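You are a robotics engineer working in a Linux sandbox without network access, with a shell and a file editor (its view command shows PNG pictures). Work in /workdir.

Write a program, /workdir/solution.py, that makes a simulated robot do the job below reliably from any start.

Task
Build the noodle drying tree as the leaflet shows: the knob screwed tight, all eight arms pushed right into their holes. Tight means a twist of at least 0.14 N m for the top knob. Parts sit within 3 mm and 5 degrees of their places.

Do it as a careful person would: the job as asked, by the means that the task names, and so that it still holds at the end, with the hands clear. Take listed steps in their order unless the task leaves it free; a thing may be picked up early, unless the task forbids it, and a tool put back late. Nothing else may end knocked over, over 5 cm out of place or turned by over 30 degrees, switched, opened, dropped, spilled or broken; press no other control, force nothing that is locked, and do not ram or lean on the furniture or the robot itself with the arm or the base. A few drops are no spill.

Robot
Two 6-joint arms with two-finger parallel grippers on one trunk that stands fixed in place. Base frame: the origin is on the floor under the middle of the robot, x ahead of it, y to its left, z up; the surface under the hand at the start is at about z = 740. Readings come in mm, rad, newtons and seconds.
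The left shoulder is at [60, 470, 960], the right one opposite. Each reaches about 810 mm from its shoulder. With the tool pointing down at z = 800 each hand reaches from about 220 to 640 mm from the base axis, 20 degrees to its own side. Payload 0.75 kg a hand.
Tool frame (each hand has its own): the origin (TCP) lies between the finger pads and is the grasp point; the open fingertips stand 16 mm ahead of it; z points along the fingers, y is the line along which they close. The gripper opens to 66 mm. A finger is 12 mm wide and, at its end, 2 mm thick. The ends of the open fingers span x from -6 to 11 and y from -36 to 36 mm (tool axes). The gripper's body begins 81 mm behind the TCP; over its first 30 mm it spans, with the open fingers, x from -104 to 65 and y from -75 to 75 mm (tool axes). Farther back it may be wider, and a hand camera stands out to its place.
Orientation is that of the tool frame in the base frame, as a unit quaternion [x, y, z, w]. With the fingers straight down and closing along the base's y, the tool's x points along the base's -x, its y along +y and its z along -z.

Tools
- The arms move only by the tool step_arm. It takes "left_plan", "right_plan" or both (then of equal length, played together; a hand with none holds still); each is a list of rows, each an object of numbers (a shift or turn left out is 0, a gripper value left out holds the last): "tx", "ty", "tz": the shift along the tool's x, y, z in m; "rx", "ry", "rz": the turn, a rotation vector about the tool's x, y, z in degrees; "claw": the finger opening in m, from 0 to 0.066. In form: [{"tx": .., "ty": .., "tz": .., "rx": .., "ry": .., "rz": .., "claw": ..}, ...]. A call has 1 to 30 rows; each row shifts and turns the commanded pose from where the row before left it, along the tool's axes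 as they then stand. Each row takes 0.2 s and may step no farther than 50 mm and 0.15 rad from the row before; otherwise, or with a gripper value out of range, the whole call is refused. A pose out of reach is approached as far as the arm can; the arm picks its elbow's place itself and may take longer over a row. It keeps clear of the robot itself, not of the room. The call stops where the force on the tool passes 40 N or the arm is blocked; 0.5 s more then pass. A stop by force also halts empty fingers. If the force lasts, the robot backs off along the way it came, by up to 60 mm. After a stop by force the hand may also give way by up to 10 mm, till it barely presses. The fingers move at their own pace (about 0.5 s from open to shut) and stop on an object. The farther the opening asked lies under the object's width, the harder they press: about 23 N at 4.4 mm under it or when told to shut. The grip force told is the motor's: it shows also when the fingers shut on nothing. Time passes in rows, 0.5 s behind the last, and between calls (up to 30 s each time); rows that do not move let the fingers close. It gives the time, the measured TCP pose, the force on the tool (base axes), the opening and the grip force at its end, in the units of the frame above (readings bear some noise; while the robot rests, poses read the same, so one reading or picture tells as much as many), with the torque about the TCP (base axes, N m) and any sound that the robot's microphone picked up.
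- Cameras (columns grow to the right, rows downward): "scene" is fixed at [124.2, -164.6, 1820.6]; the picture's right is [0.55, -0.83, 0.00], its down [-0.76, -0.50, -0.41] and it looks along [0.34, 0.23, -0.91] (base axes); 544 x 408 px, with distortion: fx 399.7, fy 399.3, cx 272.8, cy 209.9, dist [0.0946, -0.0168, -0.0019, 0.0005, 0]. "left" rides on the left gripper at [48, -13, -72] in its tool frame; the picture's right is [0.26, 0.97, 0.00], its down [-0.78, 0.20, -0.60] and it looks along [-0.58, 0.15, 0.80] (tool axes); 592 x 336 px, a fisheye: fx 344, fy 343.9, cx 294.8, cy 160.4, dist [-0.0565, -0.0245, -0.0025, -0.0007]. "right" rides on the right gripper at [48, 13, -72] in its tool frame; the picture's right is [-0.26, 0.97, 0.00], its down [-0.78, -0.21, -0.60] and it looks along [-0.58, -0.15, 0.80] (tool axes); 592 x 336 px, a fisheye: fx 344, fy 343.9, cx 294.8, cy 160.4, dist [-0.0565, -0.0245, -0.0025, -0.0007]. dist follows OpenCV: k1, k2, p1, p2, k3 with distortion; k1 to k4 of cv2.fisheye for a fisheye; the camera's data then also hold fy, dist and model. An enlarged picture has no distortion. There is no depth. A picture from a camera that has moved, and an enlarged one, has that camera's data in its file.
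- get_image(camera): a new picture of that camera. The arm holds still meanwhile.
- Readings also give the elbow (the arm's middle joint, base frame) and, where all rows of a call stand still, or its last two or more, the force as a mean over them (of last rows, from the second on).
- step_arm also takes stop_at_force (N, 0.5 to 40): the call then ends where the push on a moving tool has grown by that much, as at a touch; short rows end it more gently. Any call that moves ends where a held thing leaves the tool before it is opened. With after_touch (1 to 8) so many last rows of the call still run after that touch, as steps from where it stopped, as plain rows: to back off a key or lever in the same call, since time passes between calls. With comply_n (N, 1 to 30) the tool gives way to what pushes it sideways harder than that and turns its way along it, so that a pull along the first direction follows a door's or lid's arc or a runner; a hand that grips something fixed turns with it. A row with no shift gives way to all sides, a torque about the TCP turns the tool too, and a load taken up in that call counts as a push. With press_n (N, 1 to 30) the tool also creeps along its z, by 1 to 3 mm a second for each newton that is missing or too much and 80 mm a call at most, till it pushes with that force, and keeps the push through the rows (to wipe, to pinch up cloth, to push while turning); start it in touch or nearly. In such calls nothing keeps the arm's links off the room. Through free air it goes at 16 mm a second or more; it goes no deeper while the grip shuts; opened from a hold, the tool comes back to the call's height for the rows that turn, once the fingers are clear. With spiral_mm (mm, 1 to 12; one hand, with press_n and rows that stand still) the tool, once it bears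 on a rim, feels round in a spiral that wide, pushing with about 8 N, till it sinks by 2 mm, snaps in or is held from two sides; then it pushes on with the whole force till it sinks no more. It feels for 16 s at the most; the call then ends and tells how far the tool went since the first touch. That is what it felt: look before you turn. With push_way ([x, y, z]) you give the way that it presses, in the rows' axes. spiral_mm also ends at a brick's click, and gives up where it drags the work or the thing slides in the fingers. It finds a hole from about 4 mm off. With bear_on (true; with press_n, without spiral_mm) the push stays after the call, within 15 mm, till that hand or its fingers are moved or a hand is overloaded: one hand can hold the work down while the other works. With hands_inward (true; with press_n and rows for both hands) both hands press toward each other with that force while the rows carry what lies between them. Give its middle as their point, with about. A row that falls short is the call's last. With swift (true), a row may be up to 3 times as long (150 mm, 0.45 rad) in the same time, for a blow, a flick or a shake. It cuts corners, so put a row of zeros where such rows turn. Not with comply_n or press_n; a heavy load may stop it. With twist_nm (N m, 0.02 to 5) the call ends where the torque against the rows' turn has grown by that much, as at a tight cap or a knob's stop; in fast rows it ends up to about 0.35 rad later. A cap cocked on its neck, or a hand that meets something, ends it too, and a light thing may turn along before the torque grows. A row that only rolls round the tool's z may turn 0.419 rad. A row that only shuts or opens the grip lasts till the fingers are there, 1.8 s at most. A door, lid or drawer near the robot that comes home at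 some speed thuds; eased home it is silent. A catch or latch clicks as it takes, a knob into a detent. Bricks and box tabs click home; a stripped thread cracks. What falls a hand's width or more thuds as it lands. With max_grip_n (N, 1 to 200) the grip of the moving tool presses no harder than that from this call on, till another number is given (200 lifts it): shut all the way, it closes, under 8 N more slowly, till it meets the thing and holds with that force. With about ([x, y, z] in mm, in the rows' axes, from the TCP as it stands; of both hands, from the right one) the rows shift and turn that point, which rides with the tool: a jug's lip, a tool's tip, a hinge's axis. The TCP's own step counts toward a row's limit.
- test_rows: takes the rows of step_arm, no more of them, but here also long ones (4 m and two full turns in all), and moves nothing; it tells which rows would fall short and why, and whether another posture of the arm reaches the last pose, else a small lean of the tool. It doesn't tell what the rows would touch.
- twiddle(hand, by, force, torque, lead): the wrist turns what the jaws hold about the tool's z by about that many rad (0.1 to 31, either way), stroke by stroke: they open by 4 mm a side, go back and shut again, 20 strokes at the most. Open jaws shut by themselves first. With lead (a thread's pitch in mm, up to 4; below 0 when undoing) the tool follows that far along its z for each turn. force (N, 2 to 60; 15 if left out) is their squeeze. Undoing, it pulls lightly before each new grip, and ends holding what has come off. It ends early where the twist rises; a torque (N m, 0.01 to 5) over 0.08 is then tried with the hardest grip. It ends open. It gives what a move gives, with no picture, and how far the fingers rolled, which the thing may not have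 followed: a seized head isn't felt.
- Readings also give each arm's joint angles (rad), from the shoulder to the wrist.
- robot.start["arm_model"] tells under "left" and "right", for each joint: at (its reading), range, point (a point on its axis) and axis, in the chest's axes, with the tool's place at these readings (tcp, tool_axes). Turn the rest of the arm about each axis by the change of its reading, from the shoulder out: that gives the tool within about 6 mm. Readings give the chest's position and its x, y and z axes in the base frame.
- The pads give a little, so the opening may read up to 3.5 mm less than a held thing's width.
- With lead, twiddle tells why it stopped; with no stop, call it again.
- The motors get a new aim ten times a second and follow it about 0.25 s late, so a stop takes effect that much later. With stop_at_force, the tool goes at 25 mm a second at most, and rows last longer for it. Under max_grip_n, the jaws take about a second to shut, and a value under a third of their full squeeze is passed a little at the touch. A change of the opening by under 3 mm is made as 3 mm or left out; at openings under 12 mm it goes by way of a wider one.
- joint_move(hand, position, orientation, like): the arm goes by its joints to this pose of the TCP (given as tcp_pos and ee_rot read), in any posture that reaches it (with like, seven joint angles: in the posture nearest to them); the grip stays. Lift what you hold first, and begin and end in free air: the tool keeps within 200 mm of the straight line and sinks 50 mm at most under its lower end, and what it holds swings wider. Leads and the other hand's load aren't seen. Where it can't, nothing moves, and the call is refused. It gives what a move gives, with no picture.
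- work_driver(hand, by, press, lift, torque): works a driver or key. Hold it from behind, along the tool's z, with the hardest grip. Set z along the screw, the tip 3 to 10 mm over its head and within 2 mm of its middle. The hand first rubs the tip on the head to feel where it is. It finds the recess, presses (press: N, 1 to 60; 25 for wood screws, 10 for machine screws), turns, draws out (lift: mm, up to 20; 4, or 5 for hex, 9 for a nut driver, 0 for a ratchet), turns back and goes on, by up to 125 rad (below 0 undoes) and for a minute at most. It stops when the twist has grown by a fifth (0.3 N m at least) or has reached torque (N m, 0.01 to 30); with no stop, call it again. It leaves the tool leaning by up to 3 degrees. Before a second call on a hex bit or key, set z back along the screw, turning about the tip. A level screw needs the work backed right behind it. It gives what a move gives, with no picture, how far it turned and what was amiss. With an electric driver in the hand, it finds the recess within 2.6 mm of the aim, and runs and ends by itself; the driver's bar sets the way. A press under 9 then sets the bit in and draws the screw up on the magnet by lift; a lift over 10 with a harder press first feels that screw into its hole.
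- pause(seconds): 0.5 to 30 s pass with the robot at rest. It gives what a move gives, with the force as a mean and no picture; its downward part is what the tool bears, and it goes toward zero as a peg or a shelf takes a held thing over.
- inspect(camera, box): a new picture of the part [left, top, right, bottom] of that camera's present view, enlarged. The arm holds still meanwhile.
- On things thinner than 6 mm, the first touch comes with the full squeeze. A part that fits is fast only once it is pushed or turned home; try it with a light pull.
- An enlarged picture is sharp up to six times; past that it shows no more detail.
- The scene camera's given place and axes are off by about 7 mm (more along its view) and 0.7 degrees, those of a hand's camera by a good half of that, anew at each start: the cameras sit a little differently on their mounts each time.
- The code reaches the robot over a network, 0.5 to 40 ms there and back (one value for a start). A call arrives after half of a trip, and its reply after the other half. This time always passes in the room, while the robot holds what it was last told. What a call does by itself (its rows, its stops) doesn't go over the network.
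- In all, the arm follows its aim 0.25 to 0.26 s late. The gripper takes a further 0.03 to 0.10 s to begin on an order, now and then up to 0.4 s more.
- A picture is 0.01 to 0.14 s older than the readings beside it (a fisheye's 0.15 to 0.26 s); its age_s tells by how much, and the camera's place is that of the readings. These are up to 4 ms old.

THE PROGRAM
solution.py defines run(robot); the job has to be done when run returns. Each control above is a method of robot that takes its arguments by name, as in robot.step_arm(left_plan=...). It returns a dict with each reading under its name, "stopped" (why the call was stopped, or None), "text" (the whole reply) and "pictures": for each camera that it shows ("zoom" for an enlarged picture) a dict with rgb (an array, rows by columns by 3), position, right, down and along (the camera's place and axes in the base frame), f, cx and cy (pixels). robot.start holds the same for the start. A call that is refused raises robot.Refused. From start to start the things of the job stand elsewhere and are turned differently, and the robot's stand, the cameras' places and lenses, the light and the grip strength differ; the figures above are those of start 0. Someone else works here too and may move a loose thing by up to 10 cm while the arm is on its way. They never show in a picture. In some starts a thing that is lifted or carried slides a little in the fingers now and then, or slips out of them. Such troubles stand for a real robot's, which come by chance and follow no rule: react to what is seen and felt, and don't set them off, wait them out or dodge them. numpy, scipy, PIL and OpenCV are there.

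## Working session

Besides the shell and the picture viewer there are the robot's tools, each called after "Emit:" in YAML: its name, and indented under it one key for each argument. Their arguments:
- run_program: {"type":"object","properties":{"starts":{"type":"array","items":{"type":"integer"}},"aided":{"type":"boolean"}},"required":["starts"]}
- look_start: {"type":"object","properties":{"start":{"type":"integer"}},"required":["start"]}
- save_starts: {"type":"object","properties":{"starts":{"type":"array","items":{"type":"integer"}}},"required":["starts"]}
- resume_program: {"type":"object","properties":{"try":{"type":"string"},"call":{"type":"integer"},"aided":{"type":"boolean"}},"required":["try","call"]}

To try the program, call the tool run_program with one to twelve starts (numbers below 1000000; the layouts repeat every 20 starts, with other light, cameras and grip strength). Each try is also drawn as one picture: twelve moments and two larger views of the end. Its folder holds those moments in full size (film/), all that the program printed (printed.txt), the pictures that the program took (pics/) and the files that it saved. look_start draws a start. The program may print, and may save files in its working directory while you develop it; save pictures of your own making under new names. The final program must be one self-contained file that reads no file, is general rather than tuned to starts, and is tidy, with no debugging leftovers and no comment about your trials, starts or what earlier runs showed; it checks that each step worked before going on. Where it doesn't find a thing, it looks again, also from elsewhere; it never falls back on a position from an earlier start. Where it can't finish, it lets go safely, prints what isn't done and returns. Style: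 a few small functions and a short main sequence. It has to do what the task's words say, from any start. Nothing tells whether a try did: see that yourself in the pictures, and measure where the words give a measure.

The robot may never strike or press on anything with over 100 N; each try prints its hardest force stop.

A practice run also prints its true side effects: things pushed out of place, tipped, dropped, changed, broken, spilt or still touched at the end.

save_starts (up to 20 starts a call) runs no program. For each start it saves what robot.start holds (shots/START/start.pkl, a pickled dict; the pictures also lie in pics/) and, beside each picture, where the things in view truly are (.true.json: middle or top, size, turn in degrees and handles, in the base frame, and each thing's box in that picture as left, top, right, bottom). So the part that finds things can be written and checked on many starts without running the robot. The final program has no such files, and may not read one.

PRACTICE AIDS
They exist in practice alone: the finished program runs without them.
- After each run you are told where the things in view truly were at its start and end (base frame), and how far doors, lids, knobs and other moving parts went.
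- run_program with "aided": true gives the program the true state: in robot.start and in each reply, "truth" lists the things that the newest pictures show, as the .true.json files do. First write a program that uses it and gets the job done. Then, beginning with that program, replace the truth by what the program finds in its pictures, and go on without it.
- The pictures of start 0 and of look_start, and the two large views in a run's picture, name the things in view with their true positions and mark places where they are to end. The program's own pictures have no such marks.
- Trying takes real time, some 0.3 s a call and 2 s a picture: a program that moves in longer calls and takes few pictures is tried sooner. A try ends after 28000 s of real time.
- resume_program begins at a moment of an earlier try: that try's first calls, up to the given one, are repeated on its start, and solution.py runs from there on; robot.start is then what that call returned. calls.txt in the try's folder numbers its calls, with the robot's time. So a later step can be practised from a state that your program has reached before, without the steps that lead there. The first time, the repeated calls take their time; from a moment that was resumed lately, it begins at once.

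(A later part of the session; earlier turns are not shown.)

```bash
cd /workdir; cat src/40_arm* src/50_workshop*
```

```text
# ---------------------------------------------------------------- the arms

UPPER_ARM, FOREARM, HAND, ELBOW_BEND = 305.8, 300.0, 199.7, 0.1963
TOOL_AXES = turn([0, np.pi / 2, 0])
# How far a joint's command has to lead it against friction, for a falling and a rising angle.
LEAD = np.array([[-0.12, -1.8, -0.78, -0.1, -0.3, -0.15], [0.16, -0.2, -0.1, 0.15, 0.2, 0.15]]) * DEG
JITTER = np.array([0.05, 0.17, 0.12, 0.08, 0.08, 0.1]) * DEG
LEAST_MOVE = np.array([0.04, 0.04, 0.05, 0.15, 0.1, 0.2]) * DEG
ROW_KEYS = 'tx', 'ty', 'tz', 'rx', 'ry', 'rz'
OPEN = 66.0


def strain(q):
    """How awkward a posture is: near full stretch, near a straight wrist, or twisted."""
    return 0.15 / max(q[2] - 0.2, 0.01) + 0.15 / max(abs(q[4]) - 0.12, 0.01) + 0.15 * (q[3] ** 2 + 0.5 * q[5] ** 2)


class Arm:
    """One arm. Calibration sets the offsets of its joints, its shoulder's mount and its camera's."""

    def __init__(self, robot, side, readings):
        self.robot, self.side, self.readings = robot, side, readings
        self.sign = 1 if side == 'left' else -1
        self.mirror = np.array([self.sign, 1, 1, self.sign, 1, self.sign])
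        model = readings['arm_model'][side]
        self.used = [j for j, (low, high) in enumerate(model['range']) if high > low]
        self.limits = np.array(model['range'])[self.used].T
        self.shoulder = np.round(np.add(readings['chest position'], model['point'][1]))
        self.rest = np.array([-0.7 * self.sign, -0.5, 2.2, 0.0, 1.2, 0.0])
        self.offset, self.mount = np.zeros(6), pose(self.shoulder)
        self.picture = readings['pictures'][side]
        self.camera = self.told_camera = inv(self.told) @ Lens(self.picture).told
        self.forget_aim()

    def forget_aim(self):
        """After a stop, the robot goes on from where the arm stands."""
        self.extra_lead = np.zeros((2, 6))
        self.command = self.aim(self.q)

    def aim(self, q, ways=0):
        """The command that takes each joint to q as it falls (-1) or rises (1), or that holds it there (0)."""
        lead = LEAD * [1, 0.72 + np.sin(q[1] + ELBOW_BEND), 1, 1, 1, 1] + self.extra_lead
        return q - self.offset + lead.mean(0) + ways * (lead[1] - lead[0]) / 2

    def reading(self, name):
        return np.array(self.readings[f'{self.side}_{name}'])

    def angles(self, told):
        """The motors' angles, refined by a told tool pose. The right arm's are mirrored."""
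        read = self.reading('joint angles')[self.used] * self.mirror
        fine = min(self.postures(self.mount @ pose(-self.shoulder) @ told), key=lambda q: norm(q - read), default=read)
        return fine if norm(fine - read) < 0.1 else read

    @property
    def told(self):
        return pose(self.reading('tcp_pos'), Rotation.from_quat(self.reading('ee_rot')).as_matrix())

    @property
    def q(self):
        return self.angles(self.told) + self.offset

    @property
    def T(self):
        return self.forward(self.q)

    @property
    def gap(self):
        return float(self.reading('finger_gap'))

    def forearm(self, q):
        """The forearm's pose at the wrist, x along it."""
        waist, upper = yawed(-q[0]), q[1] + ELBOW_BEND
        axes = waist @ turn([0, q[1] + q[2] - np.pi / 2, 0])
        return self.mount @ pose(UPPER_ARM * waist @ [np.sin(upper), 0, np.cos(upper)] + FOREARM * axes[:, 0], axes)

    def forward(self, q):
        wrist = turn([-q[3], 0, 0]) @ turn([0, q[4], 0]) @ turn([-q[5], 0, 0])
        return self.forearm(q) @ pose(HAND * wrist[:, 0], wrist @ TOOL_AXES)

    def postures(self, T):
        """The two postures that put the tool at T, or none."""
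        w = (T[:3, 3] - HAND * T[:3, 2] - self.mount[:3, 3]) @ self.mount[:3, :3]
        span = norm(w)
        if not 120 < span < UPPER_ARM + FOREARM - 3:
            return []
        at_shoulder = np.arccos((UPPER_ARM ** 2 + span ** 2 - FOREARM ** 2) / (2 * UPPER_ARM * span))
        at_elbow = np.arccos((UPPER_ARM ** 2 + FOREARM ** 2 - span ** 2) / (2 * UPPER_ARM * FOREARM))
        q = [-bearing(w), np.arccos(w[2] / span) - at_shoulder - ELBOW_BEND, np.pi - at_elbow + ELBOW_BEND]
        M = self.forearm(q)[:3, :3].T @ T[:3, :3] @ TOOL_AXES.T
        return [np.array(q + [-np.arctan2(s * M[1, 0], -s * M[2, 0]), s * np.arccos(np.clip(M[0, 0], -1, 1)),
                              -np.arctan2(s * M[0, 1], s * M[0, 2])]) for s in (1, -1)]

    def solve(self, T, near=None):
        """The posture for T within the joints' ranges: the easiest one, or that nearest to near."""
        low, high = self.limits + self.offset + [[0.06], [-0.06]]
        return min((q for q in self.postures(T) if np.all((q > low) & (q < high))),
                   key=lambda q: strain(q) if near is None else norm(q - near), default=None)

    def viewing(self, point, azimuth, dip, distance, roll):
        """The posture in which the camera looks at a point, in that azimuth and that steeply down."""
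        along = yawed(azimuth) @ [np.cos(dip), 0, -np.sin(dip)]
        R = turn(roll * along) @ pointing(azimuth, np.pi / 2 - dip) @ aligning(self.camera[:3, 2], UP)
        return self.solve(pose(point - distance * along - R @ self.camera[:3, 3], R))

    def straight(self, q, T, step):
        """The postures on a straight line from posture q to the tool pose T, or None."""
        start, path = self.forward(q), [q]
        gap = gap_to(start, T)
        count = int(max(norm(gap[:3]), 300 * norm(gap[3:])) / step) + 1
        for k in range(1, count + 1):
            path.append(self.solve(nudged(start, gap * k / count), path[-1]))
            if path[-1] is None or abs(path[-1][4]) < 0.1 or np.abs(path[-1] - path[-2]).max() > 0.25 + step / 60:
                return None
        return path[1:]

    def body(self, q, gap):
        """The arm's shapes and their poses."""
        T = self.forward(q)
        fingers = [(FINGERS[side], T @ pose([0, side * gap / 2, 0])) for side in (1, -1)]
        return fingers + [(PALM[self.side], T), (FOREARM_SHAPE, self.forearm(q))]

    def call(self, name, **options):
        try:
            reply = getattr(self.robot, name)(**options)
        except self.robot.Refused as refusal:
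            self.forget_aim()
            raise Trouble(f'the {self.side} arm refused: {refusal}')
        self.readings.update(reply)
        return reply

    def rows_to(self, command):
        before, self.command = self.command, command
        for count in itertools.count(1):
            poses = [self.forward(before + (command - before) * k / count) for k in range(count + 1)]
            steps = [inv(A) @ B for A, B in zip(poses, poses[1:])]
            steps = np.array([np.r_[D[:3, 3] / 1000, turn_of(D[:3, :3]) / DEG] for D in steps])
            if norm(steps[:, :3]).max() < 0.049 and norm(steps[:, 3:]).max() < 8.4:
                return [dict(zip(ROW_KEYS, map(float, step))) for step in steps]

    def play(self, rows, **options):
        for k in range(0, len(rows), 30):
            reply = self.call('step_arm', **{f'{self.side}_plan': rows[k:k + 30]}, **options)
            if reply['stopped'] or 'out of reach' in reply['text']:
                self.forget_aim()
                raise Trouble(f"the {self.side} arm fell short: {reply['stopped'] or 'out of reach'}")

    def swing(self, q):
        """Go by the joints. This gets past a straight wrist, and ends the drift that relative rows build up."""
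        self.extra_lead, like = np.zeros((2, 6)), np.zeros(7)
        self.command = self.aim(q)
        T, like[self.used] = pose(self.shoulder) @ inv(self.mount) @ self.forward(self.command), self.command * self.mirror
        reply = self.call('joint_move', hand=self.side, position=T[:3, 3].tolist(), like=like.tolist(),
                          orientation=Rotation.from_matrix(T[:3, :3]).as_quat().tolist())
        if reply['stopped']:
            self.forget_aim()
            raise Trouble(f"the {self.side} arm fell short: {reply['stopped']}")

    def follow(self, path, learn=0.0):
        """Run through postures, leading each joint by its friction. In free air, learn that lead from the miss."""
        rows, start = [], self.q
        moving = np.abs(np.array(path) - start).max(0) > LEAST_MOVE
        for before, q in zip([start, *path], path):
            ways = moving * np.sign(q - before)
            for p in [q] if rows else [before, q]:
                rows += self.rows_to(self.aim(p, ways))
        self.play(rows + [{}] * 2)
        self.extra_lead += learn * np.array([ways < 0, ways > 0]) * np.clip(path[-1] - self.q, -0.01, 0.01)

    def glide(self, T, step=12.0, learn=0.0):
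        path = self.straight(self.q, T, step)
        if path is None:
            raise Trouble(f'out of reach for the {self.side} arm')
        self.follow(path, learn)

    def settle(self, T, tries=6, tip=np.eye(4), along=1.0):
        """Bring the tool to T by short moves. The miss counts at the tip, a pose in the tool's frame; along weighs its z.

        A stiff joint jumps as it starts, so it is held wherever the others can make up for it.
        """
        def miss(q):
            return gap_to(np.eye(4), inv(T @ tip) @ self.forward(q) @ tip) * [1, 1, along, 50, 50, 50]

        for k in range(tries):
            q, options = self.q, []
            J = np.transpose([miss(q + 1e-4 * step) - miss(q) for step in np.eye(6)]) / 1e-4
            for free in itertools.product([1], (0, 1), (0, 1), [1], [1], [1]):
                change = -np.linalg.solve((J * free).T @ (J * free) + 100 * np.eye(6), (J * free).T @ miss(q))
                options.append((np.hypot(norm(miss(q + change)), np.linalg.norm(J * free * JITTER)), change))
            expected, change = min(options, key=lambda option: option[0])
            if norm(miss(q)) < expected + 0.1 * k:
                break
            self.follow([q + change * share for share in (0.5, 1)], 0.5)

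    def relax(self):
        """Aim between the leads, where friction holds the arm still."""
        self.play(self.rows_to(self.aim(self.q)))

    def roll(self, to, step=0.4, **options):
        """Turn the last joint alone. Returns why it was stopped, if it was."""
        count = int(abs(to - self.command[5]) / step) + 1
        rows = [{'rz': float((self.command[5] - to) / count / DEG)}] * count
        stopped = self.call('step_arm', **{f'{self.side}_plan': rows}, **options)['stopped']
        self.command = np.r_[self.command[:5], to]
        if stopped:
            self.forget_aim()
        return stopped

    def set_gap(self, gap):
        self.play([{'claw': float(np.clip(gap, 0, OPEN)) / 1000}, {}])

# ---------------------------------------------------------------- the workshop

TUCKED = -0.35, 1.5
HOLDING = np.array([0.0, -0.2, 1.85, 0.0, 1.3, 0.0])
# Shifts of the tool: up, toward the shoulder, back along the fingers and to the side.
WAYS_OUT = np.array([(70, 0, 0, 0), (0, 0, 70, 0), (150, 40, 0, 0), (60, 0, 120, 0), (230, 100, 0, 0), (100, 180, 0, 0),
                     (50, 20, 0, 120), (50, 20, 0, -120), (200, 150, 0, 130), (200, 150, 0, -130)])


def spread(mm, degrees):
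    """Spreads for a pose; each may be one number or three, in base axes."""
    return np.r_[np.broadcast_to(mm, 3), np.broadcast_to(degrees, 3) * DEG] + 1e-6


class Room:
    """What one arm and its load have to keep clear of as things stand now, or with the other arm in the posture beside."""

    def __init__(self, shop, arm, without=(), beside=None):
        self.arm, partner = arm, shop.partner(arm)
        self.floor = min([TABLE] + [t.corners[:, 2].min() for t in without])
        self.load = [(t.shape, inv(arm.T) @ t.T) for t in shop.things if t.rides_on(arm)]
        standing = [(t.shape, t.T) for t in shop.things if not t.rides_on(arm) and t not in without] + shop.keep_out
        self.large = [(shape, inv(T)) for shape, T in standing if shape.solids[0].radius > 100]
        self.points = np.vstack([apply(T, shape.skin) for shape, T in standing] + [np.zeros((1, 3))])
        body = partner.body(partner.q, partner.gap) if beside is None else partner.body(beside, 0)
        self.partner = np.vstack([apply(T, shape.skin) for shape, T in body])

    def make_way(self, shift):
        """Leave the other arm room to make that shift."""
        self.partner = np.r_[self.partner, self.partner + shift]

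    def clearance(self, q, gap, loaded=False):
        least, tool = 100.0, self.arm.forward(q)
        for shape, T in self.arm.body(q, gap) + [(shape, tool @ grip) for shape, grip in self.load if loaded]:
            corners, back = apply(T, shape.corners), inv(T)
            least = min(least, corners[:, 2].min() - self.floor, shape.distance(apply(back, self.points)),
                        shape.distance(apply(back, self.partner)) - 10,
                        *(large.distance(apply(N, corners)) for large, N in self.large))
        return least

    def ways_out(self, q):
        """Postures to pass on leaving q: raised, drawn in, backed off, to the side, or with the arm tucked up."""
        T = self.arm.forward(q)
        inward = unit((self.arm.shoulder - T[:3, 3]) * [1, 1, 0])
        ways = np.array([UP, inward, -T[:3, 2], np.cross(UP, inward)])
        found = [self.arm.solve(pose(shift @ ways) @ T, q) for shift in WAYS_OUT]
        found = [p for p in found if p is not None]
        return found + [np.r_[q[0] + swing, TUCKED, q[3:]] for swing in (0, -0.4, 0.4)]

    def route(self, goal, gap, margin=25):
        """Postures between which the arm can swing to the goal, by the shortest free way; or None."""
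        arm = self.arm
        nodes = [goal, arm.q, *self.ways_out(goal), *self.ways_out(arm.q)]
        room = cache(lambda k: self.clearance(nodes[k], gap, True))

        def is_free(a, b):
            steps = between(arm, nodes[a], nodes[b], 20)
            return (b == 1 or room(b) > 0.8 * margin) and all(
                self.clearance(steps[k], gap, True) > min(margin, room(a) - 2 + 3 * k, room(b) - 2 + 3 * (len(steps) - 1 - k))
                for k in sorted(range(len(steps)), key=lambda k: k % 5))

        ways, left = [(0, 0, [0])], set(range(len(nodes)))
        while ways:
            _, length, way = heapq.heappop(ways)
            if way[-1] in left and (len(way) == 1 or is_free(*way[-2:])):
                if way[-1] == 1:
                    return [nodes[k] for k in way[::-1]]
                left.remove(way[-1])
                for k in left:
                    further = length + 0.3 + norm(nodes[k] - nodes[way[-1]])
                    heapq.heappush(ways, (further + norm(nodes[k] - nodes[1]), further, way + [k]))
        return None


def between(arm, a, b, step):
    """Postures from a to b, about step apart at the tool."""
    ways = [gap_to(arm.forward(a + (b - a) * s), arm.forward(a + (b - a) * (s + 0.25))) for s in (0, 0.25, 0.5, 0.75)]
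    length = max(sum(max(norm(way[:3]), 250 * norm(way[3:])) for way in ways), 150 * np.abs(b - a).max())
    count = int(np.ceil(length / step - 0.01))
    return [a + (b - a) * (k + 1) / count for k in range(count)]


def hidden_share(screens, eye, points):
    return np.any([solid.hides(apply(inv(T), eye), apply(inv(T), points)) for shape, T in screens for solid in shape.solids], 0).mean()


def placed(view):
    """A hand's view, placed by its arm's calibration."""
    q = view.angles + view.arm.offset
    view.T = view.arm.forward(q) @ view.arm.camera
    view.screens = [(shape, inv(view.T) @ T) for shape, T in view.arm.body(q, view.gap)[:2] + view.beside]
    return view


class Workshop:
    """The two arms and what is known of the things on the table."""

    def __init__(self, robot):
        self.robot, readings = robot, dict(robot.start)
        self.left, self.right = Arm(robot, 'left', readings), Arm(robot, 'right', readings)
        self.things, self.keep_out, self.table_edge = [], [], 0.0
        self.last_seen, self.ruled_out = [], {}

    def partner(self, arm):
        return self.right if arm is self.left else self.left

    def nearest_first(self, point):
        return sorted((self.left, self.right), key=lambda arm: norm(arm.shoulder - point))

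    def all(self, kind):
        return [thing for thing in self.things if thing.kind == kind]

    def __getitem__(self, kind):
        return self.all(kind)[0]

    def loose(self):
        return [thing for thing in self.things if thing.carrier is None]

    def load(self, arm):
        return next((thing for thing in self.things if thing.carrier is arm), None)

    def lose(self, part):
        self.things.remove(part)
        self.last_seen = [part.at]

    def room_at(self, points, things, overhang=0):
        """How far points on the table are from its near edge, from the zones to keep out of and from these things."""
        shapes = [(thing.shape, thing.T) for thing in things] + self.keep_out
        sides = [ConvexHull(apply(T, shape.corners)[:, :2]).equations for shape, T in shapes]
        return np.min([points[..., 0] + overhang - self.table_edge] + [(points[..., :2] @ s[:, :2].T + s[:, 2]).max(-1) for s in sides], 0)

    def park(self, arm):
        """Put an arm out of the way; one that holds a part stays over the table."""
        rest = HOLDING if self.load(arm) else arm.rest
        if np.abs(arm.q - rest).max() > 0.2:
            self.travel(arm, rest)

    def travel(self, arm, goal):
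        """Swing the arm to a posture by a free way."""
        if goal is None:
            raise Trouble(f'out of reach for the {arm.side} arm')
        room = Room(self, arm)
        route = room.route(goal, arm.gap) or room.route(goal, arm.gap, 12) or room.route(goal, arm.gap, 3)
        if route is None:
            raise Trouble(f'no free way for the {arm.side} arm')
        arm.swing(arm.q)
        steps = [q for a, b in zip(route, route[1:]) for q in between(arm, a, b, 6)]
        for straight_wrist, stretch in itertools.groupby(steps, key=lambda q: abs(q[4]) < 0.16):
            stretch = list(stretch)
            if straight_wrist:
                arm.swing(stretch[-1])
            else:
                eased = 0.5 - 0.5 * np.cos(np.linspace(0, np.pi, len(stretch) // 4 + 3)[1:])
                arm.follow([stretch[k] for k in np.round(eased * (len(stretch) - 1)).astype(int)])

    def look(self, arm, points=None):
        """A view from the arm's camera, enlarged around the points if there are any."""
        arm.call('pause', seconds=0.5)
        if points is None:
            picture = self.robot.get_image(camera=arm.side)['pictures'][arm.side]
        else:
            window = Lens(arm.picture).window(apply(inv(arm.T @ arm.camera), points))
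            picture = self.robot.inspect(camera=arm.side, box=window)['pictures']['zoom']
        view = View(picture)
        view.arm, view.points, view.angles, view.gap = arm, points, arm.angles(view.told @ inv(arm.told_camera)), arm.gap
        view.poses = {thing: thing.T @ inv(thing.place) for thing in self.things}
        partner = self.partner(arm)
        view.beside = partner.body(partner.q, partner.gap)
        return placed(view)

    def look_again(self, view):
        """A new view from where that one was taken, and placed as it is."""
        again = self.look(view.arm, view.points)
        again.T = view.T @ inv(view.told) @ again.told
        return again

    def refine(self, views, loose, shaky=(), reach=6.0):
        """Fit the poses of the loose things {thing: spread}, carriers first, and of the shaky views' cameras.

        Returns, for each thing, the share of its outline that found an edge.
        """
        things, shaky = list(loose), list(shaky)
        poses = [thing.T for thing in things]
        then = [[view.poses[t] @ t.place if isinstance(t.carrier, Arm) else t.T for t in things] for view in views]
        hidden = [(t.shape, t.T) for t in self.things if t not in loose]

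        def moved(stood, x):
            shifts = {}
            for thing, T, dx in zip(things, stood, x.reshape(-1, 6)):
                shifts[thing] = shifts.get(thing.carrier, np.eye(4)) @ nudged(T @ thing.pivot, dx) @ inv(T @ thing.pivot)
            return [shifts[thing] @ T for thing, T in zip(things, stood)]

        def model(x):
            sway = dict(zip(shaky, x.reshape(-1, 6)[len(things):]))
            cameras = [inv(nudged(view.T, sway[view]) if view in sway else view.T) for view in views]
            return [camera @ T for camera, stood in zip(cameras, then) for T in moved(stood, x)]

        spreads = np.concatenate([*loose.values()] + [spread(1.5, 0.3)] * len(shaky))
        x = None
        for grain, reaches in (reach / 10, (10, 7, 5)), (reach / 25, (7, 4)), (reach / 60, (5, 3, 2.5)):
            coarse = [v.shrunk(grain * v.f[0] / max(min(norm(gap_to(v.T, T)[:3]) for T in poses), 80), hidden) for v in views]
            x, found, count = fit([(v, t.shape) for v in coarse for t in things], model, spreads, reaches, x)
        for thing, T in zip(things, moved(poses, x)):
            thing.T = T
        for view, dx in zip(shaky, x.reshape(-1, 6)[len(things):]):
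            view.T = nudged(view.T, dx)
        found, count = (a.reshape(len(views), -1).sum(0) for a in (found * count, count))
        return dict(zip(things, found / (count + 10)))

    def watch(self, arm, points, azimuth, dip, distance, subjects=(), unlike=()):
        """Bring the arm's camera to look at some points, as nearly as it can in that azimuth and that steeply down.

        The azimuth counts from the shoulder's bearing, inward. The direction differs from those of the views unlike.
        The other hand is left room to go on with a part that it holds.
        """
        partner, room, options = self.partner(arm), Room(self, arm), []
        point, gap = np.mean(points, 0), arm.gap if self.load(arm) else OPEN
        if held := self.load(partner):
            room.make_way(-40 * held.axis)
            room.make_way(retreat(partner, held))
        for aside, steeper, farther, roll in itertools.product(range(-75, 76, 15), (0, -10, -22, -35, 12, 25), (0, 50, 110), (0, 30, -30)):
            heading = bearing(point - arm.shoulder) - arm.sign * (azimuth + aside) * DEG
            q = arm.viewing(point, heading, (dip + steeper) * DEG, distance + farther, roll * DEG)
            if q is not None and abs(q[4]) > 0.2 and dip + steeper > -8:
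                options.append((0.5 * strain(q) + abs(aside) / 20 + abs(steeper) / 15 + farther / 70 + abs(roll) / 80, q))
        screens = partner.body(partner.q, partner.gap) + [(t.shape, t.T) for t in self.things if t not in subjects]
        spots = [[p for p in around(middle, 14) if all(shape.distance(apply(inv(T), [p])) > 1 for shape, T in screens)]
                 or [middle + 14 * UP] for middle in points]
        postures = [q for _, q in sorted(options, key=lambda option: option[0])]

        @cache
        def flaws(k):
            eye = (arm.forward(postures[k]) @ arm.camera)[:3, 3]
            alike = max([abs(unit(eye - point) @ unit(view.T[:3, 3] - point)) - 0.68 for view in unlike] + [0])
            hidden = max(hidden_share(screens + arm.body(postures[k], OPEN)[:2], eye, group) for group in spots)
            return int((hidden + 4 * alike) / 0.34)

        free = (q for grade in range(3) for k, q in enumerate(postures) if flaws(k) == grade and room.clearance(q, gap, True) > 20)
        for q in itertools.islice(free, 12):
            if room.route(q, arm.gap, 12):
                self.travel(arm, q)
                return arm.set_gap(gap) if gap - arm.gap > 3 else None
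        raise Trouble(f'no place for the {arm.side} camera')
```

```bash
cd /workdir; cat src/55_search* src/57_survey*
```

```text
# ---------------------------------------------------------------- looking for things

FLIP = pose(R=turn([np.pi, 0, 0]))
LYING = turn([0, np.pi / 2, 0])
KIT = {'post': 1, 'red hub': 1, 'dark hub': 1, 'long sleeve': 1, 'washer': 1, 'short sleeve': 1, 'knob': 1, 'dowel': 8}
SLABS = 'parts board', 'dowel board', 'base'
REDNESS = {'red hub': (0.55, 2), 'dark hub': (0.1, 0.55), 'knob': (0.15, 0.6), 'washer': (-0.1, 0.5)}


def spot_slab(views, kind, low, high, yaws):
    """The pose of a board or the base, found by its being bluer or redder than the table on all four sides."""
    width, depth, height = np.ptp(SHAPES[kind].solids[0].corners, axis=0)
    plan = Plan(views, low, high, TABLE + height, 6)
    tint = plan.tint(RED, GREEN) if kind == 'base' else plan.tint(BLUE, RED)
    edges, options = plan.rises(tint.clip(np.median(tint[plan.cover > 0.05]))), []
    sides = [Shape([line]).outline(UP, 6) for line in frame(width, depth, 0).lines]
    for R in map(yawed, yaws):
        scores = np.prod([plan.scores(edges, points @ R.T, ways @ R.T).clip(0) + 0.05 for points, ways in sides], 0)
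        options.append((scores.max(), R, plan.points.reshape(-1, 3)[scores.argmax()]))
    _, R, (x, y, _) = max(options, key=lambda option: option[0])
    return pose([x, y, TABLE + half_length(kind)], R)


def ways_to_rest(kind):
    """A part's axes at rest, the height of what it rests on, and the yaws in degrees that differ from above."""
    if kind in ('post', 'dowel'):
        return [(LYING, height, range(0, 180, 3)) for height in (4, 18)]
    return [(np.eye(3), 4, range(0, 90, 15) if 'hub' in kind else [0])] + [(LYING, 4, range(0, 180, 12))] * (kind != 'washer')


def from_above(shape, R):
    eye = 400 * R[2]
    points, ways = shape.outline(eye, 3)
    seen = ~np.any([solid.hides(eye, points) for solid in shape.solids], 0)
    return points[seen] @ R.T, ways[seen] @ R.T


def guesses(shop, views, kind, centre, radius):
    """Poses at which a part's outline shows all round from above, and its colour too."""
    known = [(t.shape, t.T) for t in shop.things if 'board' not in t.kind]
    for R, height, yaws in ways_to_rest(kind):
        points, ways = from_above(SHAPES[kind], R)
        z, rim = TABLE + height - (SHAPES[kind].corners @ R[2]).min(), radius + norm(points).max()
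        plan = Plan(views, centre - rim, centre + rim, z + np.median(points[:, 2]), 2.5, known)
        (least, most), redness = REDNESS.get(kind, (0.0, 0.6)), cv2.blur(plan.tint(RED, GREEN), (5, 5))
        possible = (redness > least) & (redness < most) & (shop.room_at(plan.points, []) > 0)
        for point in shop.ruled_out.get(kind, []):
            possible &= level_span(plan.points, point) > 15
        sides = [np.cos(bearing((points / np.ptp(points, axis=0).clip(1)).T) - k * np.pi / 2) > 0.7 for k in range(4)]
        scores = possible * np.array([np.prod([plan.scores(plan.edges, points[s] @ Y.T, ways[s] @ Y.T) for s in sides], 0)
                                      for Y in map(yawed, np.radians(yaws))])
        for _ in range(3):
            k, row, column = np.unravel_index(scores.argmax(), scores.shape)
            if scores.max() > 0.1 ** 4:
                yield pose([*plan.points[row, column, :2], z], yawed(yaws[k] * DEG) @ R)
            scores[:, norm(plan.points - plan.points[row, column]) < 25] = 0


def best_views(views, point):
    def merit(view):
        pixel = view.pixels_of(point)
        return (view.shows(pixel, 20) and view.clear[int(pixel[1]), int(pixel[0])]) / norm(point - view.T[:3, 3])
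    return [view for view in sorted(views, key=merit, reverse=True)[:6] if merit(view)]


def agreement(shop, views, thing, play, reach=6.0):
    """Fit one thing to the views. Enlarged ones show more than their cameras' places are known to, so these may sway."""
    views = [copy(view) for view in views]
    return shop.refine(views, {thing: play}, [view for view in views if view.model is None and len(views) > 1], reach)[thing]


def likeliest(shop, views, part, poses, play, reach=6.0):
    """Fit a part from the one of these poses that the views bear out best. Returns how well they do."""
    options = []
    for part.T in poses:
        options.append((shop.refine(views, {part: play}, reach=reach)[part], part.T))
    share, part.T = max(options, key=lambda option: option[0])
    return share


def best_fit(shop, views, kind, poses, least):
    """A part at the one of these poses that the views bear out best, or None."""
    options = [(least, None)]
    for T in poses:
        part, near = Thing(kind, T, sure=False), best_views(views, T[:3, 3])
        if len(near) > 1:
            options.append((agreement(shop, near, part, spread(4, [6, 6, 15])), part))
    return max(options, key=lambda option: option[0])[1]


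def spot(shop, views, kind, poses, least):
    """Add the part that is at one of these poses, if any is. The knob's and the post's ends take a second look."""
    part = best_fit(shop, views, kind, poses, least)
    if part and kind == 'knob':
        axes = [np.eye(3), FLIP[:3, :3]] + [yawed(k * np.pi / 5) @ LYING for k in range(10)]
        part = best_fit(shop, views, kind, [pose(part.at, R) for R in axes], 0)
    if part and kind == 'post':
        part = best_fit(shop, views, kind, [backed(part.T, s) @ end for s in range(-48, 49, 8) for end in (np.eye(4), FLIP)], 0)
    if part:
        part.level_out(np.pi if kind == 'knob' else 4 * DEG)
        shop.things.append(part)
    return part


def confirm(shop, views, thing, least=0.33, reach=6.0):
    """Refine the pose of a thing that lies still, if the views show it there."""
    T = thing.T
    if agreement(shop, views, thing, spread([4, 4, 3 if thing.entered else 0.8], [0.7, 0.7, 5]), reach) < least:
        thing.T = T
        return False
    thing.level_out(np.pi if thing.kind == 'knob' else 4 * DEG)
    return True


def sweep(shop, centre):
    """Views of the table all round a point."""
    arm, views = shop.nearest_first(centre)[0], []
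    shop.park(shop.partner(arm))
    for shift in (-130, -130), (100, -130), (200, 0), (100, 130), (-130, 130), (-50, 0):
        with suppress(Trouble):
            shop.watch(arm, [np.r_[centre[:2] + shift, TABLE]], 0, 65, 380, shop.things)
            views.append(shop.look(arm))
    if not views:
        raise Trouble('no view of the table')
    return views


def follow_up(shop, views, slab):
    """Find a board or the base again after it has been moved. Returns whether the views show it."""
    T = slab.T
    slab.T = spot_slab(views, slab.kind, slab.at - 260, slab.at + 260, bearing(T[:3, 0]) + np.arange(-44, 45, 2) * DEG)
    found = confirm(shop, views, slab)
    slab.T = slab.T if found else T
    return found


def take_stock(shop, views, centre):
    """Check the loose things that the views show, then look in them for the parts that are missing.

    A part that shows neither at its old place nor elsewhere is left to a closer look.
    """
    doubted = []
    for thing in shop.loose():
        near = best_views(views, thing.at)
        if len(near) < 2 or confirm(shop, near, thing):
            continue
        if thing.kind in SLABS:
            follow_up(shop, views, thing)
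        else:
            shop.things.remove(thing)
            doubted.append(thing)
    for kind, count in KIT.items():
        for _ in range(count - len(shop.all(kind))):
            spot(shop, views, kind, guesses(shop, views, kind, centre, 270), 0.35)
    for part in doubted:
        if len(shop.all(part.kind)) < KIT[part.kind] and all(norm(part.at - other.at) > 15 for other in shop.things):
            shop.things.append(part)


def locate_base(shop):
    """Look at the base, and search for it if it is not there."""
    base = shop['base']
    arm = min(shop.nearest_first(base.at), key=lambda arm: shop.load(arm) is not None)
    shop.park(shop.partner(arm))
    shop.watch(arm, [base.at], 0, 55, 330, shop.things)
    if not confirm(shop, [shop.look(arm, base.corners)], base, 0.5, 10) and not follow_up(shop, sweep(shop, base.at), base):
        raise Trouble('the base is not seen')


def is_phantom(shop, part):
    """Whether a part would lie within a board or the base, whose edges look like those of a rod."""
    return any(slab.shape.distance(apply(inv(slab.T), [part.at])) < -1 for slab in shop.loose() if slab.kind in SLABS)


def locate(shop, part):
    """Look closely at a loose part, from three sides if need be. Returns the part as it lies there, or None."""
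    arm, views = shop.nearest_first(part.at)[0], []
    shop.park(shop.partner(arm))
    for azimuth, dip in (0, 60), (45, 45), (-45, 45):
        with suppress(Trouble):
            shop.watch(arm, [part.at], azimuth, dip, 190 + part.shape.solids[0].radius, [part], views)
            views.append(shop.look(arm, np.vstack([part.corners, around(part.at, 55)])))
            if part.sure and confirm(shop, views, part, 0.4):
                return part
    if len(views) < 2 and part.sure:
        raise Trouble(f'no good look at the {part.kind}')
    shop.things.remove(part)
    seen = spot(shop, views, part.kind, [part.T, *guesses(shop, views, part.kind, part.at, 30)], 0.3) if views else None
    if seen and not is_phantom(shop, seen):
        seen.sure = True
        return seen
    if seen:
        shop.things.remove(seen)
    if part.sure:
        shop.last_seen = [part.at]
    else:
        shop.ruled_out.setdefault(part.kind, []).append(part.at)
    return None


def find(shop, kind):
    """A loose part of that kind: one that is known, else one near the last place, else one anywhere on the table."""
    def known():
        parts = sorted((part for part in shop.loose() if part.kind == kind), key=lambda part: (part.attempts // 2, not part.sure, -part.at[1]))
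        return locate(shop, parts[0]) if parts else None

    if part := known():
        return part
    near = shop.table_edge + 150
    for centre in shop.last_seen + [(near, 0), (near, 320), (near, -320), (near + 220, 320), (near + 180, 0)]:
        centre = np.r_[centre[:2], TABLE]
        views = sweep(shop, centre)
        for _ in range(2):
            take_stock(shop, views, centre)
            if part := known():
                return part
    raise Hopeless(f'found no {kind} on the table')


# ---------------------------------------------------------------- the survey

# The left arm's views for the calibration; the right arm's are their mirror images. Per view: the point
# looked at, the azimuth from the shoulder's bearing, the dip, the distance and the roll (mm and degrees).
SCAN = ((450, 150, 40, 70, 450, 0), (450, 300, 20, 80, 350, 0), (600, 300, 20, 60, 400, 0), (450, 300, -20, 40, 450, -90),
        (500, 0, 0, 40, 450, -90), (500, 0, 40, 40, 450, -90), (450, 150, 40, 40, 400, 45), (450, 150, -40, 105, 300, 90))
# Rounds of the calibration, from coarse to fine: how far the pictures are shrunk, and the reaches in pixels.
ROUNDS = [[(12, (6, 5, 4, 3)), (8, (5, 4, 3))], [(8, (6, 4, 3)), (5, (5, 4))], [(3, (6, 4, 3)), (2, (4, 3)), (1, (4, 3, 2))]]
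ROBOT_PLATE = box((-200, 205), (-650, 650), (740, 835))
LEAFLET = Shape(solids=[Solid([(x, y, z) for x, z in ((0, 740), (155, 1010), (400, 740), (400, 1010)) for y in (-620, 0)])])


def scan(shop, arm):
    shop.park(shop.partner(arm))
    for x, y, aside, dip, distance, roll in SCAN:
        point = np.array([x, arm.sign * y, TABLE])
        heading = bearing(point - arm.shoulder) + arm.sign * aside * DEG
        shop.travel(arm, arm.viewing(point, heading, dip * DEG, distance, arm.sign * roll * DEG))
        yield shop.look(arm)


def calibrate(shop, views, things, stages):
    """Fit the joints' offsets, the mounts of shoulders and cameras, and the things' places to the views.

    Returns the share of the outlines that found an edge.
    """
    arms, stood = (shop.left, shop.right), [thing.T for thing in things]
    spreads = np.r_[np.tile(np.r_[np.full(6, 2 * DEG), spread(4, 0.3), spread(1.5, 0.25)], 2), np.tile([50, 50, 0.3], len(things))]
    x = np.zeros(len(spreads))
    x[:36] = np.ravel([np.r_[a.offset, gap_to(a.told_camera, a.camera), gap_to(pose(a.shoulder), a.mount)] for a in arms])

    def model(x):
        for arm, (offset, camera, mount) in zip(arms, x[:36].reshape(2, 3, 6)):
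            arm.offset, arm.camera, arm.mount = offset, nudged(arm.told_camera, camera), nudged(pose(arm.shoulder), mount)
        poses, seen = [slid(T, dx) for T, dx in zip(stood, x[36:].reshape(-1, 3))], []
        for view in views:
            tool = inv(view.arm.camera)
            room = tool @ inv(view.arm.forward(view.angles + view.arm.offset))
            seen += [room @ T for T in poses] + [tool @ pose([0, side * view.gap / 2, 0]) for side in FINGER_EDGES]
        return seen

    shapes = [thing.shape for thing in things] + list(FINGER_EDGES.values())
    for factor, reaches in stages:
        coarse = [view.shrunk(factor) for view in views]
        x, found, count = fit([(view, shape) for view in coarse for shape in shapes], model, spreads, reaches, x)
        model(x)
        views = [placed(view) for view in views]
    for thing, T, dx in zip(things, stood, x[36:].reshape(-1, 3)):
        thing.T = slid(T, dx)
    return np.average(found, weights=count + 1e-6)


def table_edge(views, base):
    plan = Plan(views, (130, -400), (base.at[0] - 110, 400), TABLE, 4)
    return plan.points[0, np.argmax(plan.edges[0].mean(0) * plan.rises(plan.tint(RED, GREEN))[0].mean(0)), 0]


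def survey(shop):
    """Calibrate the arms on the boards and the base, then find the parts."""
    shop.things = []
    shop.keep_out = [(box((150, 1100), (-600, 750), (740, 870)) + box((600, 1100), (-600, 750), (870, 1020)), np.eye(4))]
    left, right = list(scan(shop, shop.left)), list(scan(shop, shop.right))
    slant, square = np.arange(-30, 31, 3) * DEG, np.arange(0, 90, 3) * DEG
    for stages in ROUNDS:
        shop.things = [Thing(kind, spot_slab(views, kind, (200, y0), (800, y1), yaws)) for kind, views, y0, y1, yaws in (
            ('parts board', left, -50, 650, slant), ('dowel board', right, -600, 100, slant), ('base', left + right, -300, 300, square))]
        found = calibrate(shop, left + right, shop.things, stages)
    if found < 0.5:
        raise Trouble('the calibration does not fit the pictures')
    shop.table_edge, rack = table_edge(left + right, shop['base']), shop['dowel board'].T
    shop.keep_out = [(ROBOT_PLATE, np.eye(4)), (LEAFLET, pose([rack[0, 3] + 120, 0, 0]))]
    shop.things += [Thing('dowel', rack @ pose([0, y, 18.5], LYING)) for y in np.arange(-122.5, 123, 35)]
    shop.things += [Thing('post', shop['parts board'].T @ pose([3, 115, 21], LYING))]
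    centre = shop['parts board'].at + [45, 0, 0]
    take_stock(shop, left + right + sweep(shop, centre), centre)
    return True
```

```bash
cd /workdir; cat src/60_handle*
```

```text
# ---------------------------------------------------------------- taking and carrying

# Per part, in the order of preference: the hand's leans from the part's axis in degrees (below zero with the
# camera toward the part's top), the heights on that axis to grip at, and how far toward the fingertips it lies.
GRIPS = {
    'post': ((68, 76, 84), (-46, -30, -10, 20, 42, 82), (0, 8, 12)),
    'long sleeve': ((55, 65, 75), (20, 32), (0, 6)),
    'dark hub': ((42, 48, 30), (5, 7, 9), (2, 6)),
    'short sleeve': ((45, 55, 65), (4, 10), (0, 6)),
    'red hub': ((25, 35, 15, 45), (4, 6, 8), (2, 6)),
    'washer': ((20, 30, 10, 38), (1.5, 3, 4, 5), (11.5,)),
    'knob': ((0,), (2, 5), (8,)),
    'dowel': ((-60, 60, -75, 75, 90, -90), (20, 0, 35, 50), (7, 11, 13.5)),
}
PASSING_GRIPS = dict(GRIPS, knob=((48, 35, 60, 135), (0, 2), (8, 11)), dowel=((55, -55, 62, -62, 70, -70, 85, -85), (28, 20), (7, 11, 13.5)))
SECOND_GRIPS = dict(GRIPS, dowel=((60, -60, 45, -45, 75, -75, 30, 82, -82, 90, -90), (35, 20, 50, 61), (7, 11)))
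DRAGGING_GRIPS = (68, 62, 76), (-46, -38), (0, 8)
WIDTHS = {'post': 14, 'long sleeve': 32, 'short sleeve': 32, 'dark hub': 60, 'red hub': 60, 'washer': 40, 'knob': 30, 'dowel': 9}
RELEASE = {kind: width + 12 for kind, width in WIDTHS.items()} | {'dowel': 36}
RETREAT = dict.fromkeys(WIDTHS, 45) | {'knob': 24}


class Seat:
    """A part's place on its anchor, or in the room. It may go there turned by any multiple of pitch degrees.

    It comes along -z: it is measured at the height hover, and enters its seat at the height entry.
    """

    def __init__(self, kind, anchor, place, entry, hover, pitch, lying=False):
        self.kind, self.anchor, self.place, self.lying = kind, anchor, place, lying
        self.entry, self.hover, self.pitch = entry, hover, pitch
        turns = [yawed(angle * DEG) for angle in range(0, 360, pitch)]
        self.spins = [a @ LYING @ b for a in turns for b in turns] if lying else turns
        self.spin, self.fastened = self.spins[0], kind != 'knob'

    @property
    def T(self):
        return self.anchor.T @ self.place if self.anchor else self.place

    def above(self, height):
        return self.T @ pose([0, 0, height], self.spin)

    def tool(self, part, height):
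        return self.above(height) @ inv(part.place)

    def close_in(self, part, height, tries):
        """Settle a held part at that height, with its leading end in line."""
        part.carrier.settle(self.tool(part, height), tries, backed(part.place, half_length(part.kind)), 0.4)

    def height(self, part):
        return (inv(self.T) @ part.T)[2, 3]

    def engages(self, part):
        """Whether the part is in line with the seat, and no higher than where it hovers."""
        offset = inv(self.T) @ part.T
        return norm(offset[:2, 3]) < 12 and -8 < offset[2, 3] < self.hover + 8 and offset[2, 2] > 0.95

    def take_spin_of(self, part):
        self.spin = max(self.spins, key=lambda spin: np.sum(self.T[:3, :3] @ spin * part.T[:3, :3]))

    def rest_of_way(self, part):
        """This seat for a part that engages it already, and keeps its spin."""
        self.take_spin_of(part)
        return Seat(self.kind, self.anchor, self.place @ pose(R=self.spin), self.entry, self.height(part), 360)

    def postures(self, arm, grip):
        """The costs, spins and hovering postures with which a part in that grip can be seated, best first."""
        options, spin = [], self.spin
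        for self.spin in self.spins:
            high = arm.solve(self.above(self.hover + 4) @ grip)
            low = None if high is None else arm.solve(self.above(0) @ grip)
            if low is not None:
                upward = max((self.above(0) @ grip)[2, 2] + 0.3, 0)
                options.append((strain(high) + strain(low) + 2 * np.abs(high - low).max() + 3 * upward, self.spin, high))
        self.spin = spin
        return sorted(options, key=lambda option: option[0])

    def choose(self, room, grip):
        """Settle on the best spin for which the hand's way is free; returns the hovering posture or None."""
        for _, self.spin, q in self.postures(room.arm, grip)[:16]:
            down = room.arm.straight(q, self.above(0) @ grip, 25)
            back = down and room.arm.straight(down[-1], backed(self.above(0) @ grip, RETREAT[self.kind]), 25)
            if back and all(room.clearance(p, RELEASE[self.kind]) > 1 for p in [q] + down + back):
                return q
        return None


def on_knob(shop, arm, lean, aside):
    """The tool's pose with shut fingertips on top of the knob; its lean, and its turn from the shoulder's bearing, in degrees."""
    top = apply(shop['knob'].T, half_length('knob') * UP)
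    R = pointing(bearing(top - arm.shoulder) + aside * DEG, lean * DEG)
    return pose(top - R @ FINGERTIP, R)


def standing_by(shop, arm, seat):
    """The posture of the arm that does not seat the part. For a dowel, it needs room to steady the tree."""
    return arm.solve(on_knob(shop, arm, 55, 0)) if seat.kind == 'dowel' and seat.anchor else arm.rest


def run_up(part):
    """From how far the hand comes up to a part. There is little reach to spare over the stud."""
    return 27 if part.kind == 'knob' and part.entered else 55


def plan_grasp(shop, arm, part, seat, grips, shifts=()):
    """The best free grasp that also reaches the seat: the tool's pose in the part's frame, and the opening.

    The other hand makes these shifts from where it is; with none, it goes out of the way.
    """
    options, seating = [], {}
    for (i, lean), (j, height), (k, depth) in itertools.product(*map(enumerate, grips)):
        for azimuth in range(0, 360, 90 if part.kind == 'post' else 15):
            grip = pose([0, 0, height], pointing(azimuth * DEG, lean * DEG)) @ pose([-4.5 * (lean != 0), 0, -depth])
            key = i, j, k, azimuth % seat.pitch
            for side in (np.eye(4), FLIP)[:1 if part.kind in ('post', 'knob') or seat.engages(part) else 2]:
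                T = part.T @ side @ grip
                q = arm.solve(T) if T[2, 2] < -0.15 else None
                if q is not None:
                    if key not in seating:
                        seating[key] = min([option[0] for option in seat.postures(arm, grip)] + [np.inf])
                    options.append((strain(q) + seating[key] / 2 + 0.2 * (i + j + k) + 3 * abs(T[2, 1]), key, grip, side, q))
    partner = shop.partner(arm)
    room, later = (Room(shop, arm, [part], q) for q in (None if shifts else partner.rest, standing_by(shop, partner, seat)))
    for shift in shifts:
        room.make_way(shift)
    blocked, routes = set(), 5
    for cost, key, grip, side, q in sorted(options, key=lambda option: option[0])[:400]:
        for opening in np.minimum(WIDTHS[part.kind] + np.array([16, 9]), OPEN):
            if cost < np.inf and routes and key not in blocked and room.clearance(q, opening) > 1.5:
                path = arm.straight(q, backed(part.T @ side @ grip, run_up(part)), 14)
                if not path or any(room.clearance(p, opening) < 3 for p in path):
                    continue
                if seat.choose(later, grip) is None:
                    blocked.add(key)
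                elif room.route(path[-1], opening, 12):
                    part.T = part.T @ side
                    return grip, opening
                else:
                    routes -= 1
                break
    return None


def holds(arm, part):
    return abs(arm.gap + 1.5 - WIDTHS[part.kind]) < 3.5


def come_up(shop, arm, part, grip, opening):
    """Bring the open hand to just before a part. Returns its view from there."""
    arm.set_gap(opening)
    shop.travel(arm, arm.solve(backed(part.T @ grip, run_up(part)), arm.solve(part.T @ grip)))
    return shop.look(arm, np.vstack([part.corners, around(part.at, 40)]))


def close_on(arm, part, grip):
    T = part.T @ grip
    arm.glide(backed(T, 26))
    arm.settle(backed(T, 26), 3, along=0.4)
    arm.glide(backed(T, 3), 6)
    arm.settle(T)
    arm.set_gap(0)
    if not holds(arm, part):
        let_go(arm, part)
        raise Trouble(f'the fingers did not close on the {part.kind}')
    part.ride_on(arm)
    part.place[1, 3], part.attempts = 0, 0


def take(shop, arm, part, grip, opening):
    """Close the hand on a part, after a last look from just before it."""
    planned = part.at
    if not confirm(shop, [come_up(shop, arm, part, grip, opening)], part, SEEN, 8):
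        raise Trouble(f'the {part.kind} is no longer where it was')
    if norm(part.at - planned) > 7:
        raise Trouble(f'the {part.kind} has moved')
    close_on(arm, part, grip)


def retreat(arm, part):
    return -RETREAT[part.kind] * arm.T[:3, 2]


def let_go(arm, part):
    arm.relax()
    arm.set_gap(RELEASE[part.kind])
    arm.glide(pose(retreat(arm, part)) @ arm.T, 8)


def carry(shop, arm, part, seat):
    """Bring a held part to hover over its seat. Returns whether the arm reaches it."""
    q = seat.choose(Room(shop, arm, beside=standing_by(shop, shop.partner(arm), seat)), inv(part.place))
    if q is not None:
        shop.park(shop.partner(arm))
        shop.travel(arm, q)
        arm.glide(seat.tool(part, seat.hover), 2)
    return q is not None


def places_to_put_down(shop, arm, kind, taker, avoid=()):
    """Seats on the bare table within the arm's reach, the handiest for the taker first."""
    points = np.array([(x, y, TABLE) for x in range(260, 700, 30) for y in range(-500, 560, 30)])
    standing = [thing for thing in shop.things if not isinstance(thing.carrier, Arm)]
    room = shop.room_at(points, [*standing, *avoid]) - SHAPES[kind].solids[0].radius
    cost = np.maximum(level_span(points, taker.shoulder), 480) - 2 * np.minimum(room, 30)
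    best = [points[k] for k in np.argsort(cost) if room[k] > 12 and level_span(points[k], arm.shoulder) < 680][:24:2]
    upright = [Seat(kind, None, pose(point + half_length(kind) * UP), 0, 25, 15) for point in best]
    lying = [Seat(kind, None, pose(point + (WIDTHS[kind] / 2 + drop) * UP), 0, 25, 45, lying=True) for drop in (0, 8, 16) for point in best]
    return lying if kind in ('post', 'dowel') else upright + lying * (kind == 'knob')


def ways_back(part):
    """The seat of a post or a dowel where it was taken from, if it is one."""
    if part.kind in ('post', 'dowel') and part.taken_from is not None:
        seat = Seat(part.kind, None, lifted(part.taken_from, 1.5), 0, 25, 90 if part.kind == 'post' else 15, lying=True)
        seat.spins = [spin for spin in seat.spins if abs(spin[0, 2]) > 0.99]
        yield seat


def meeting_places(shop, giver):
    """Seats in the air over the tree, where a dowel lies across between the arms."""
    return [Seat('dowel', None, pose([shop['post'].at[0] + x, 0, z], turn([side * giver.sign * np.pi / 2, 0, 0])), 0, 0, 15)
            for side in (-1, 1) for x, z in ((110, 1030), (40, 1060), (-30, 1080))]


def stopovers(shop, arm, seat):
    """Where an arm can leave a part that it cannot bring to its seat, so that it can be taken on from there."""
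    if seat.kind == 'dowel':
        yield from meeting_places(shop, arm)
        return
    if seat.kind == 'knob':
        yield seat
    taker = shop.nearest_first(seat.T[:3, 3])[0]
    for place in places_to_put_down(shop, arm, seat.kind, taker):
        if place.lying or plan_grasp(shop, taker, Thing(seat.kind, place.T), seat, GRIPS[seat.kind]):
            yield place


def choose_hand(shop, part, ways):
    """The arm, grip and opening for the first of the ways (arm, seat, grips) that is open. The other arm makes way."""
    for arm, seat, grips in ways:
        if grasp := plan_grasp(shop, arm, part, seat, grips):
            shop.park(shop.partner(arm))
            return arm, *grasp
    raise Trouble(f'no hand can take the {part.kind}')


def pick(shop, part, ways, lift=50):
    arm, grip, opening = choose_hand(shop, part, ways)
    take(shop, arm, part, grip, opening)
    if lift:
        part.taken_from = pose(part.at, yawed(bearing(part.axis)))
        arm.glide(lifted(arm.T, lift))
    return arm


def ways_to_go_on(shop, part, seat):
    return ((arm, seat.rest_of_way(part), SECOND_GRIPS[part.kind]) for arm in shop.nearest_first(part.at))


def fetch(shop, part, seat):
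    """Take a part so that it can go to its seat, or else so that it can be passed on."""
    arms = shop.nearest_first(part.at)
    part.attempts += 1
    if seat.engages(part):
        return pick(shop, part, ways_to_go_on(shop, part, seat), lift=0)
    direct = ((arm, seat, GRIPS[part.kind]) for arm in arms)
    passing = ((arm, stop, PASSING_GRIPS[part.kind]) for arm in arms for stop in stopovers(shop, arm, seat))
    return pick(shop, part, itertools.chain(direct, passing))


def put_down(shop, arm, part, seats):
    for seat in seats:
        if carry(shop, arm, part, seat):
            arm.glide(seat.tool(part, 6), 4)
            for height in 2, -1.5:
                arm.settle(seat.tool(part, height), 1)
            part.ride_on(None)
            part.sure = False
            return let_go(arm, part)
    raise Trouble(f'no place to put the {part.kind} down')


def set_aside(shop, part, avoid=()):
    """Put a part back, or down on the bare table, clear of the things to avoid."""
    def places(arm):
        return places_to_put_down(shop, arm, part.kind, arm, avoid)

    if not isinstance(part.carrier, Arm):
        pick(shop, part, ((arm, place, PASSING_GRIPS[part.kind]) for arm in shop.nearest_first(part.at) for place in places(arm)))
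    put_down(shop, part.carrier, part, [*ways_back(part), *places(part.carrier)])


def hand_over(shop, giver, part, seat):
    taker = shop.partner(giver)
    for meeting in meeting_places(shop, giver):
        if carry(shop, giver, part, meeting):
            giver.relax()
            if grasp := plan_grasp(shop, taker, part, seat, GRIPS[part.kind], [retreat(giver, part)]):
                take(shop, taker, part, *grasp)
                return let_go(giver, part)
    raise Trouble(f'the {part.kind} cannot change hands')
```

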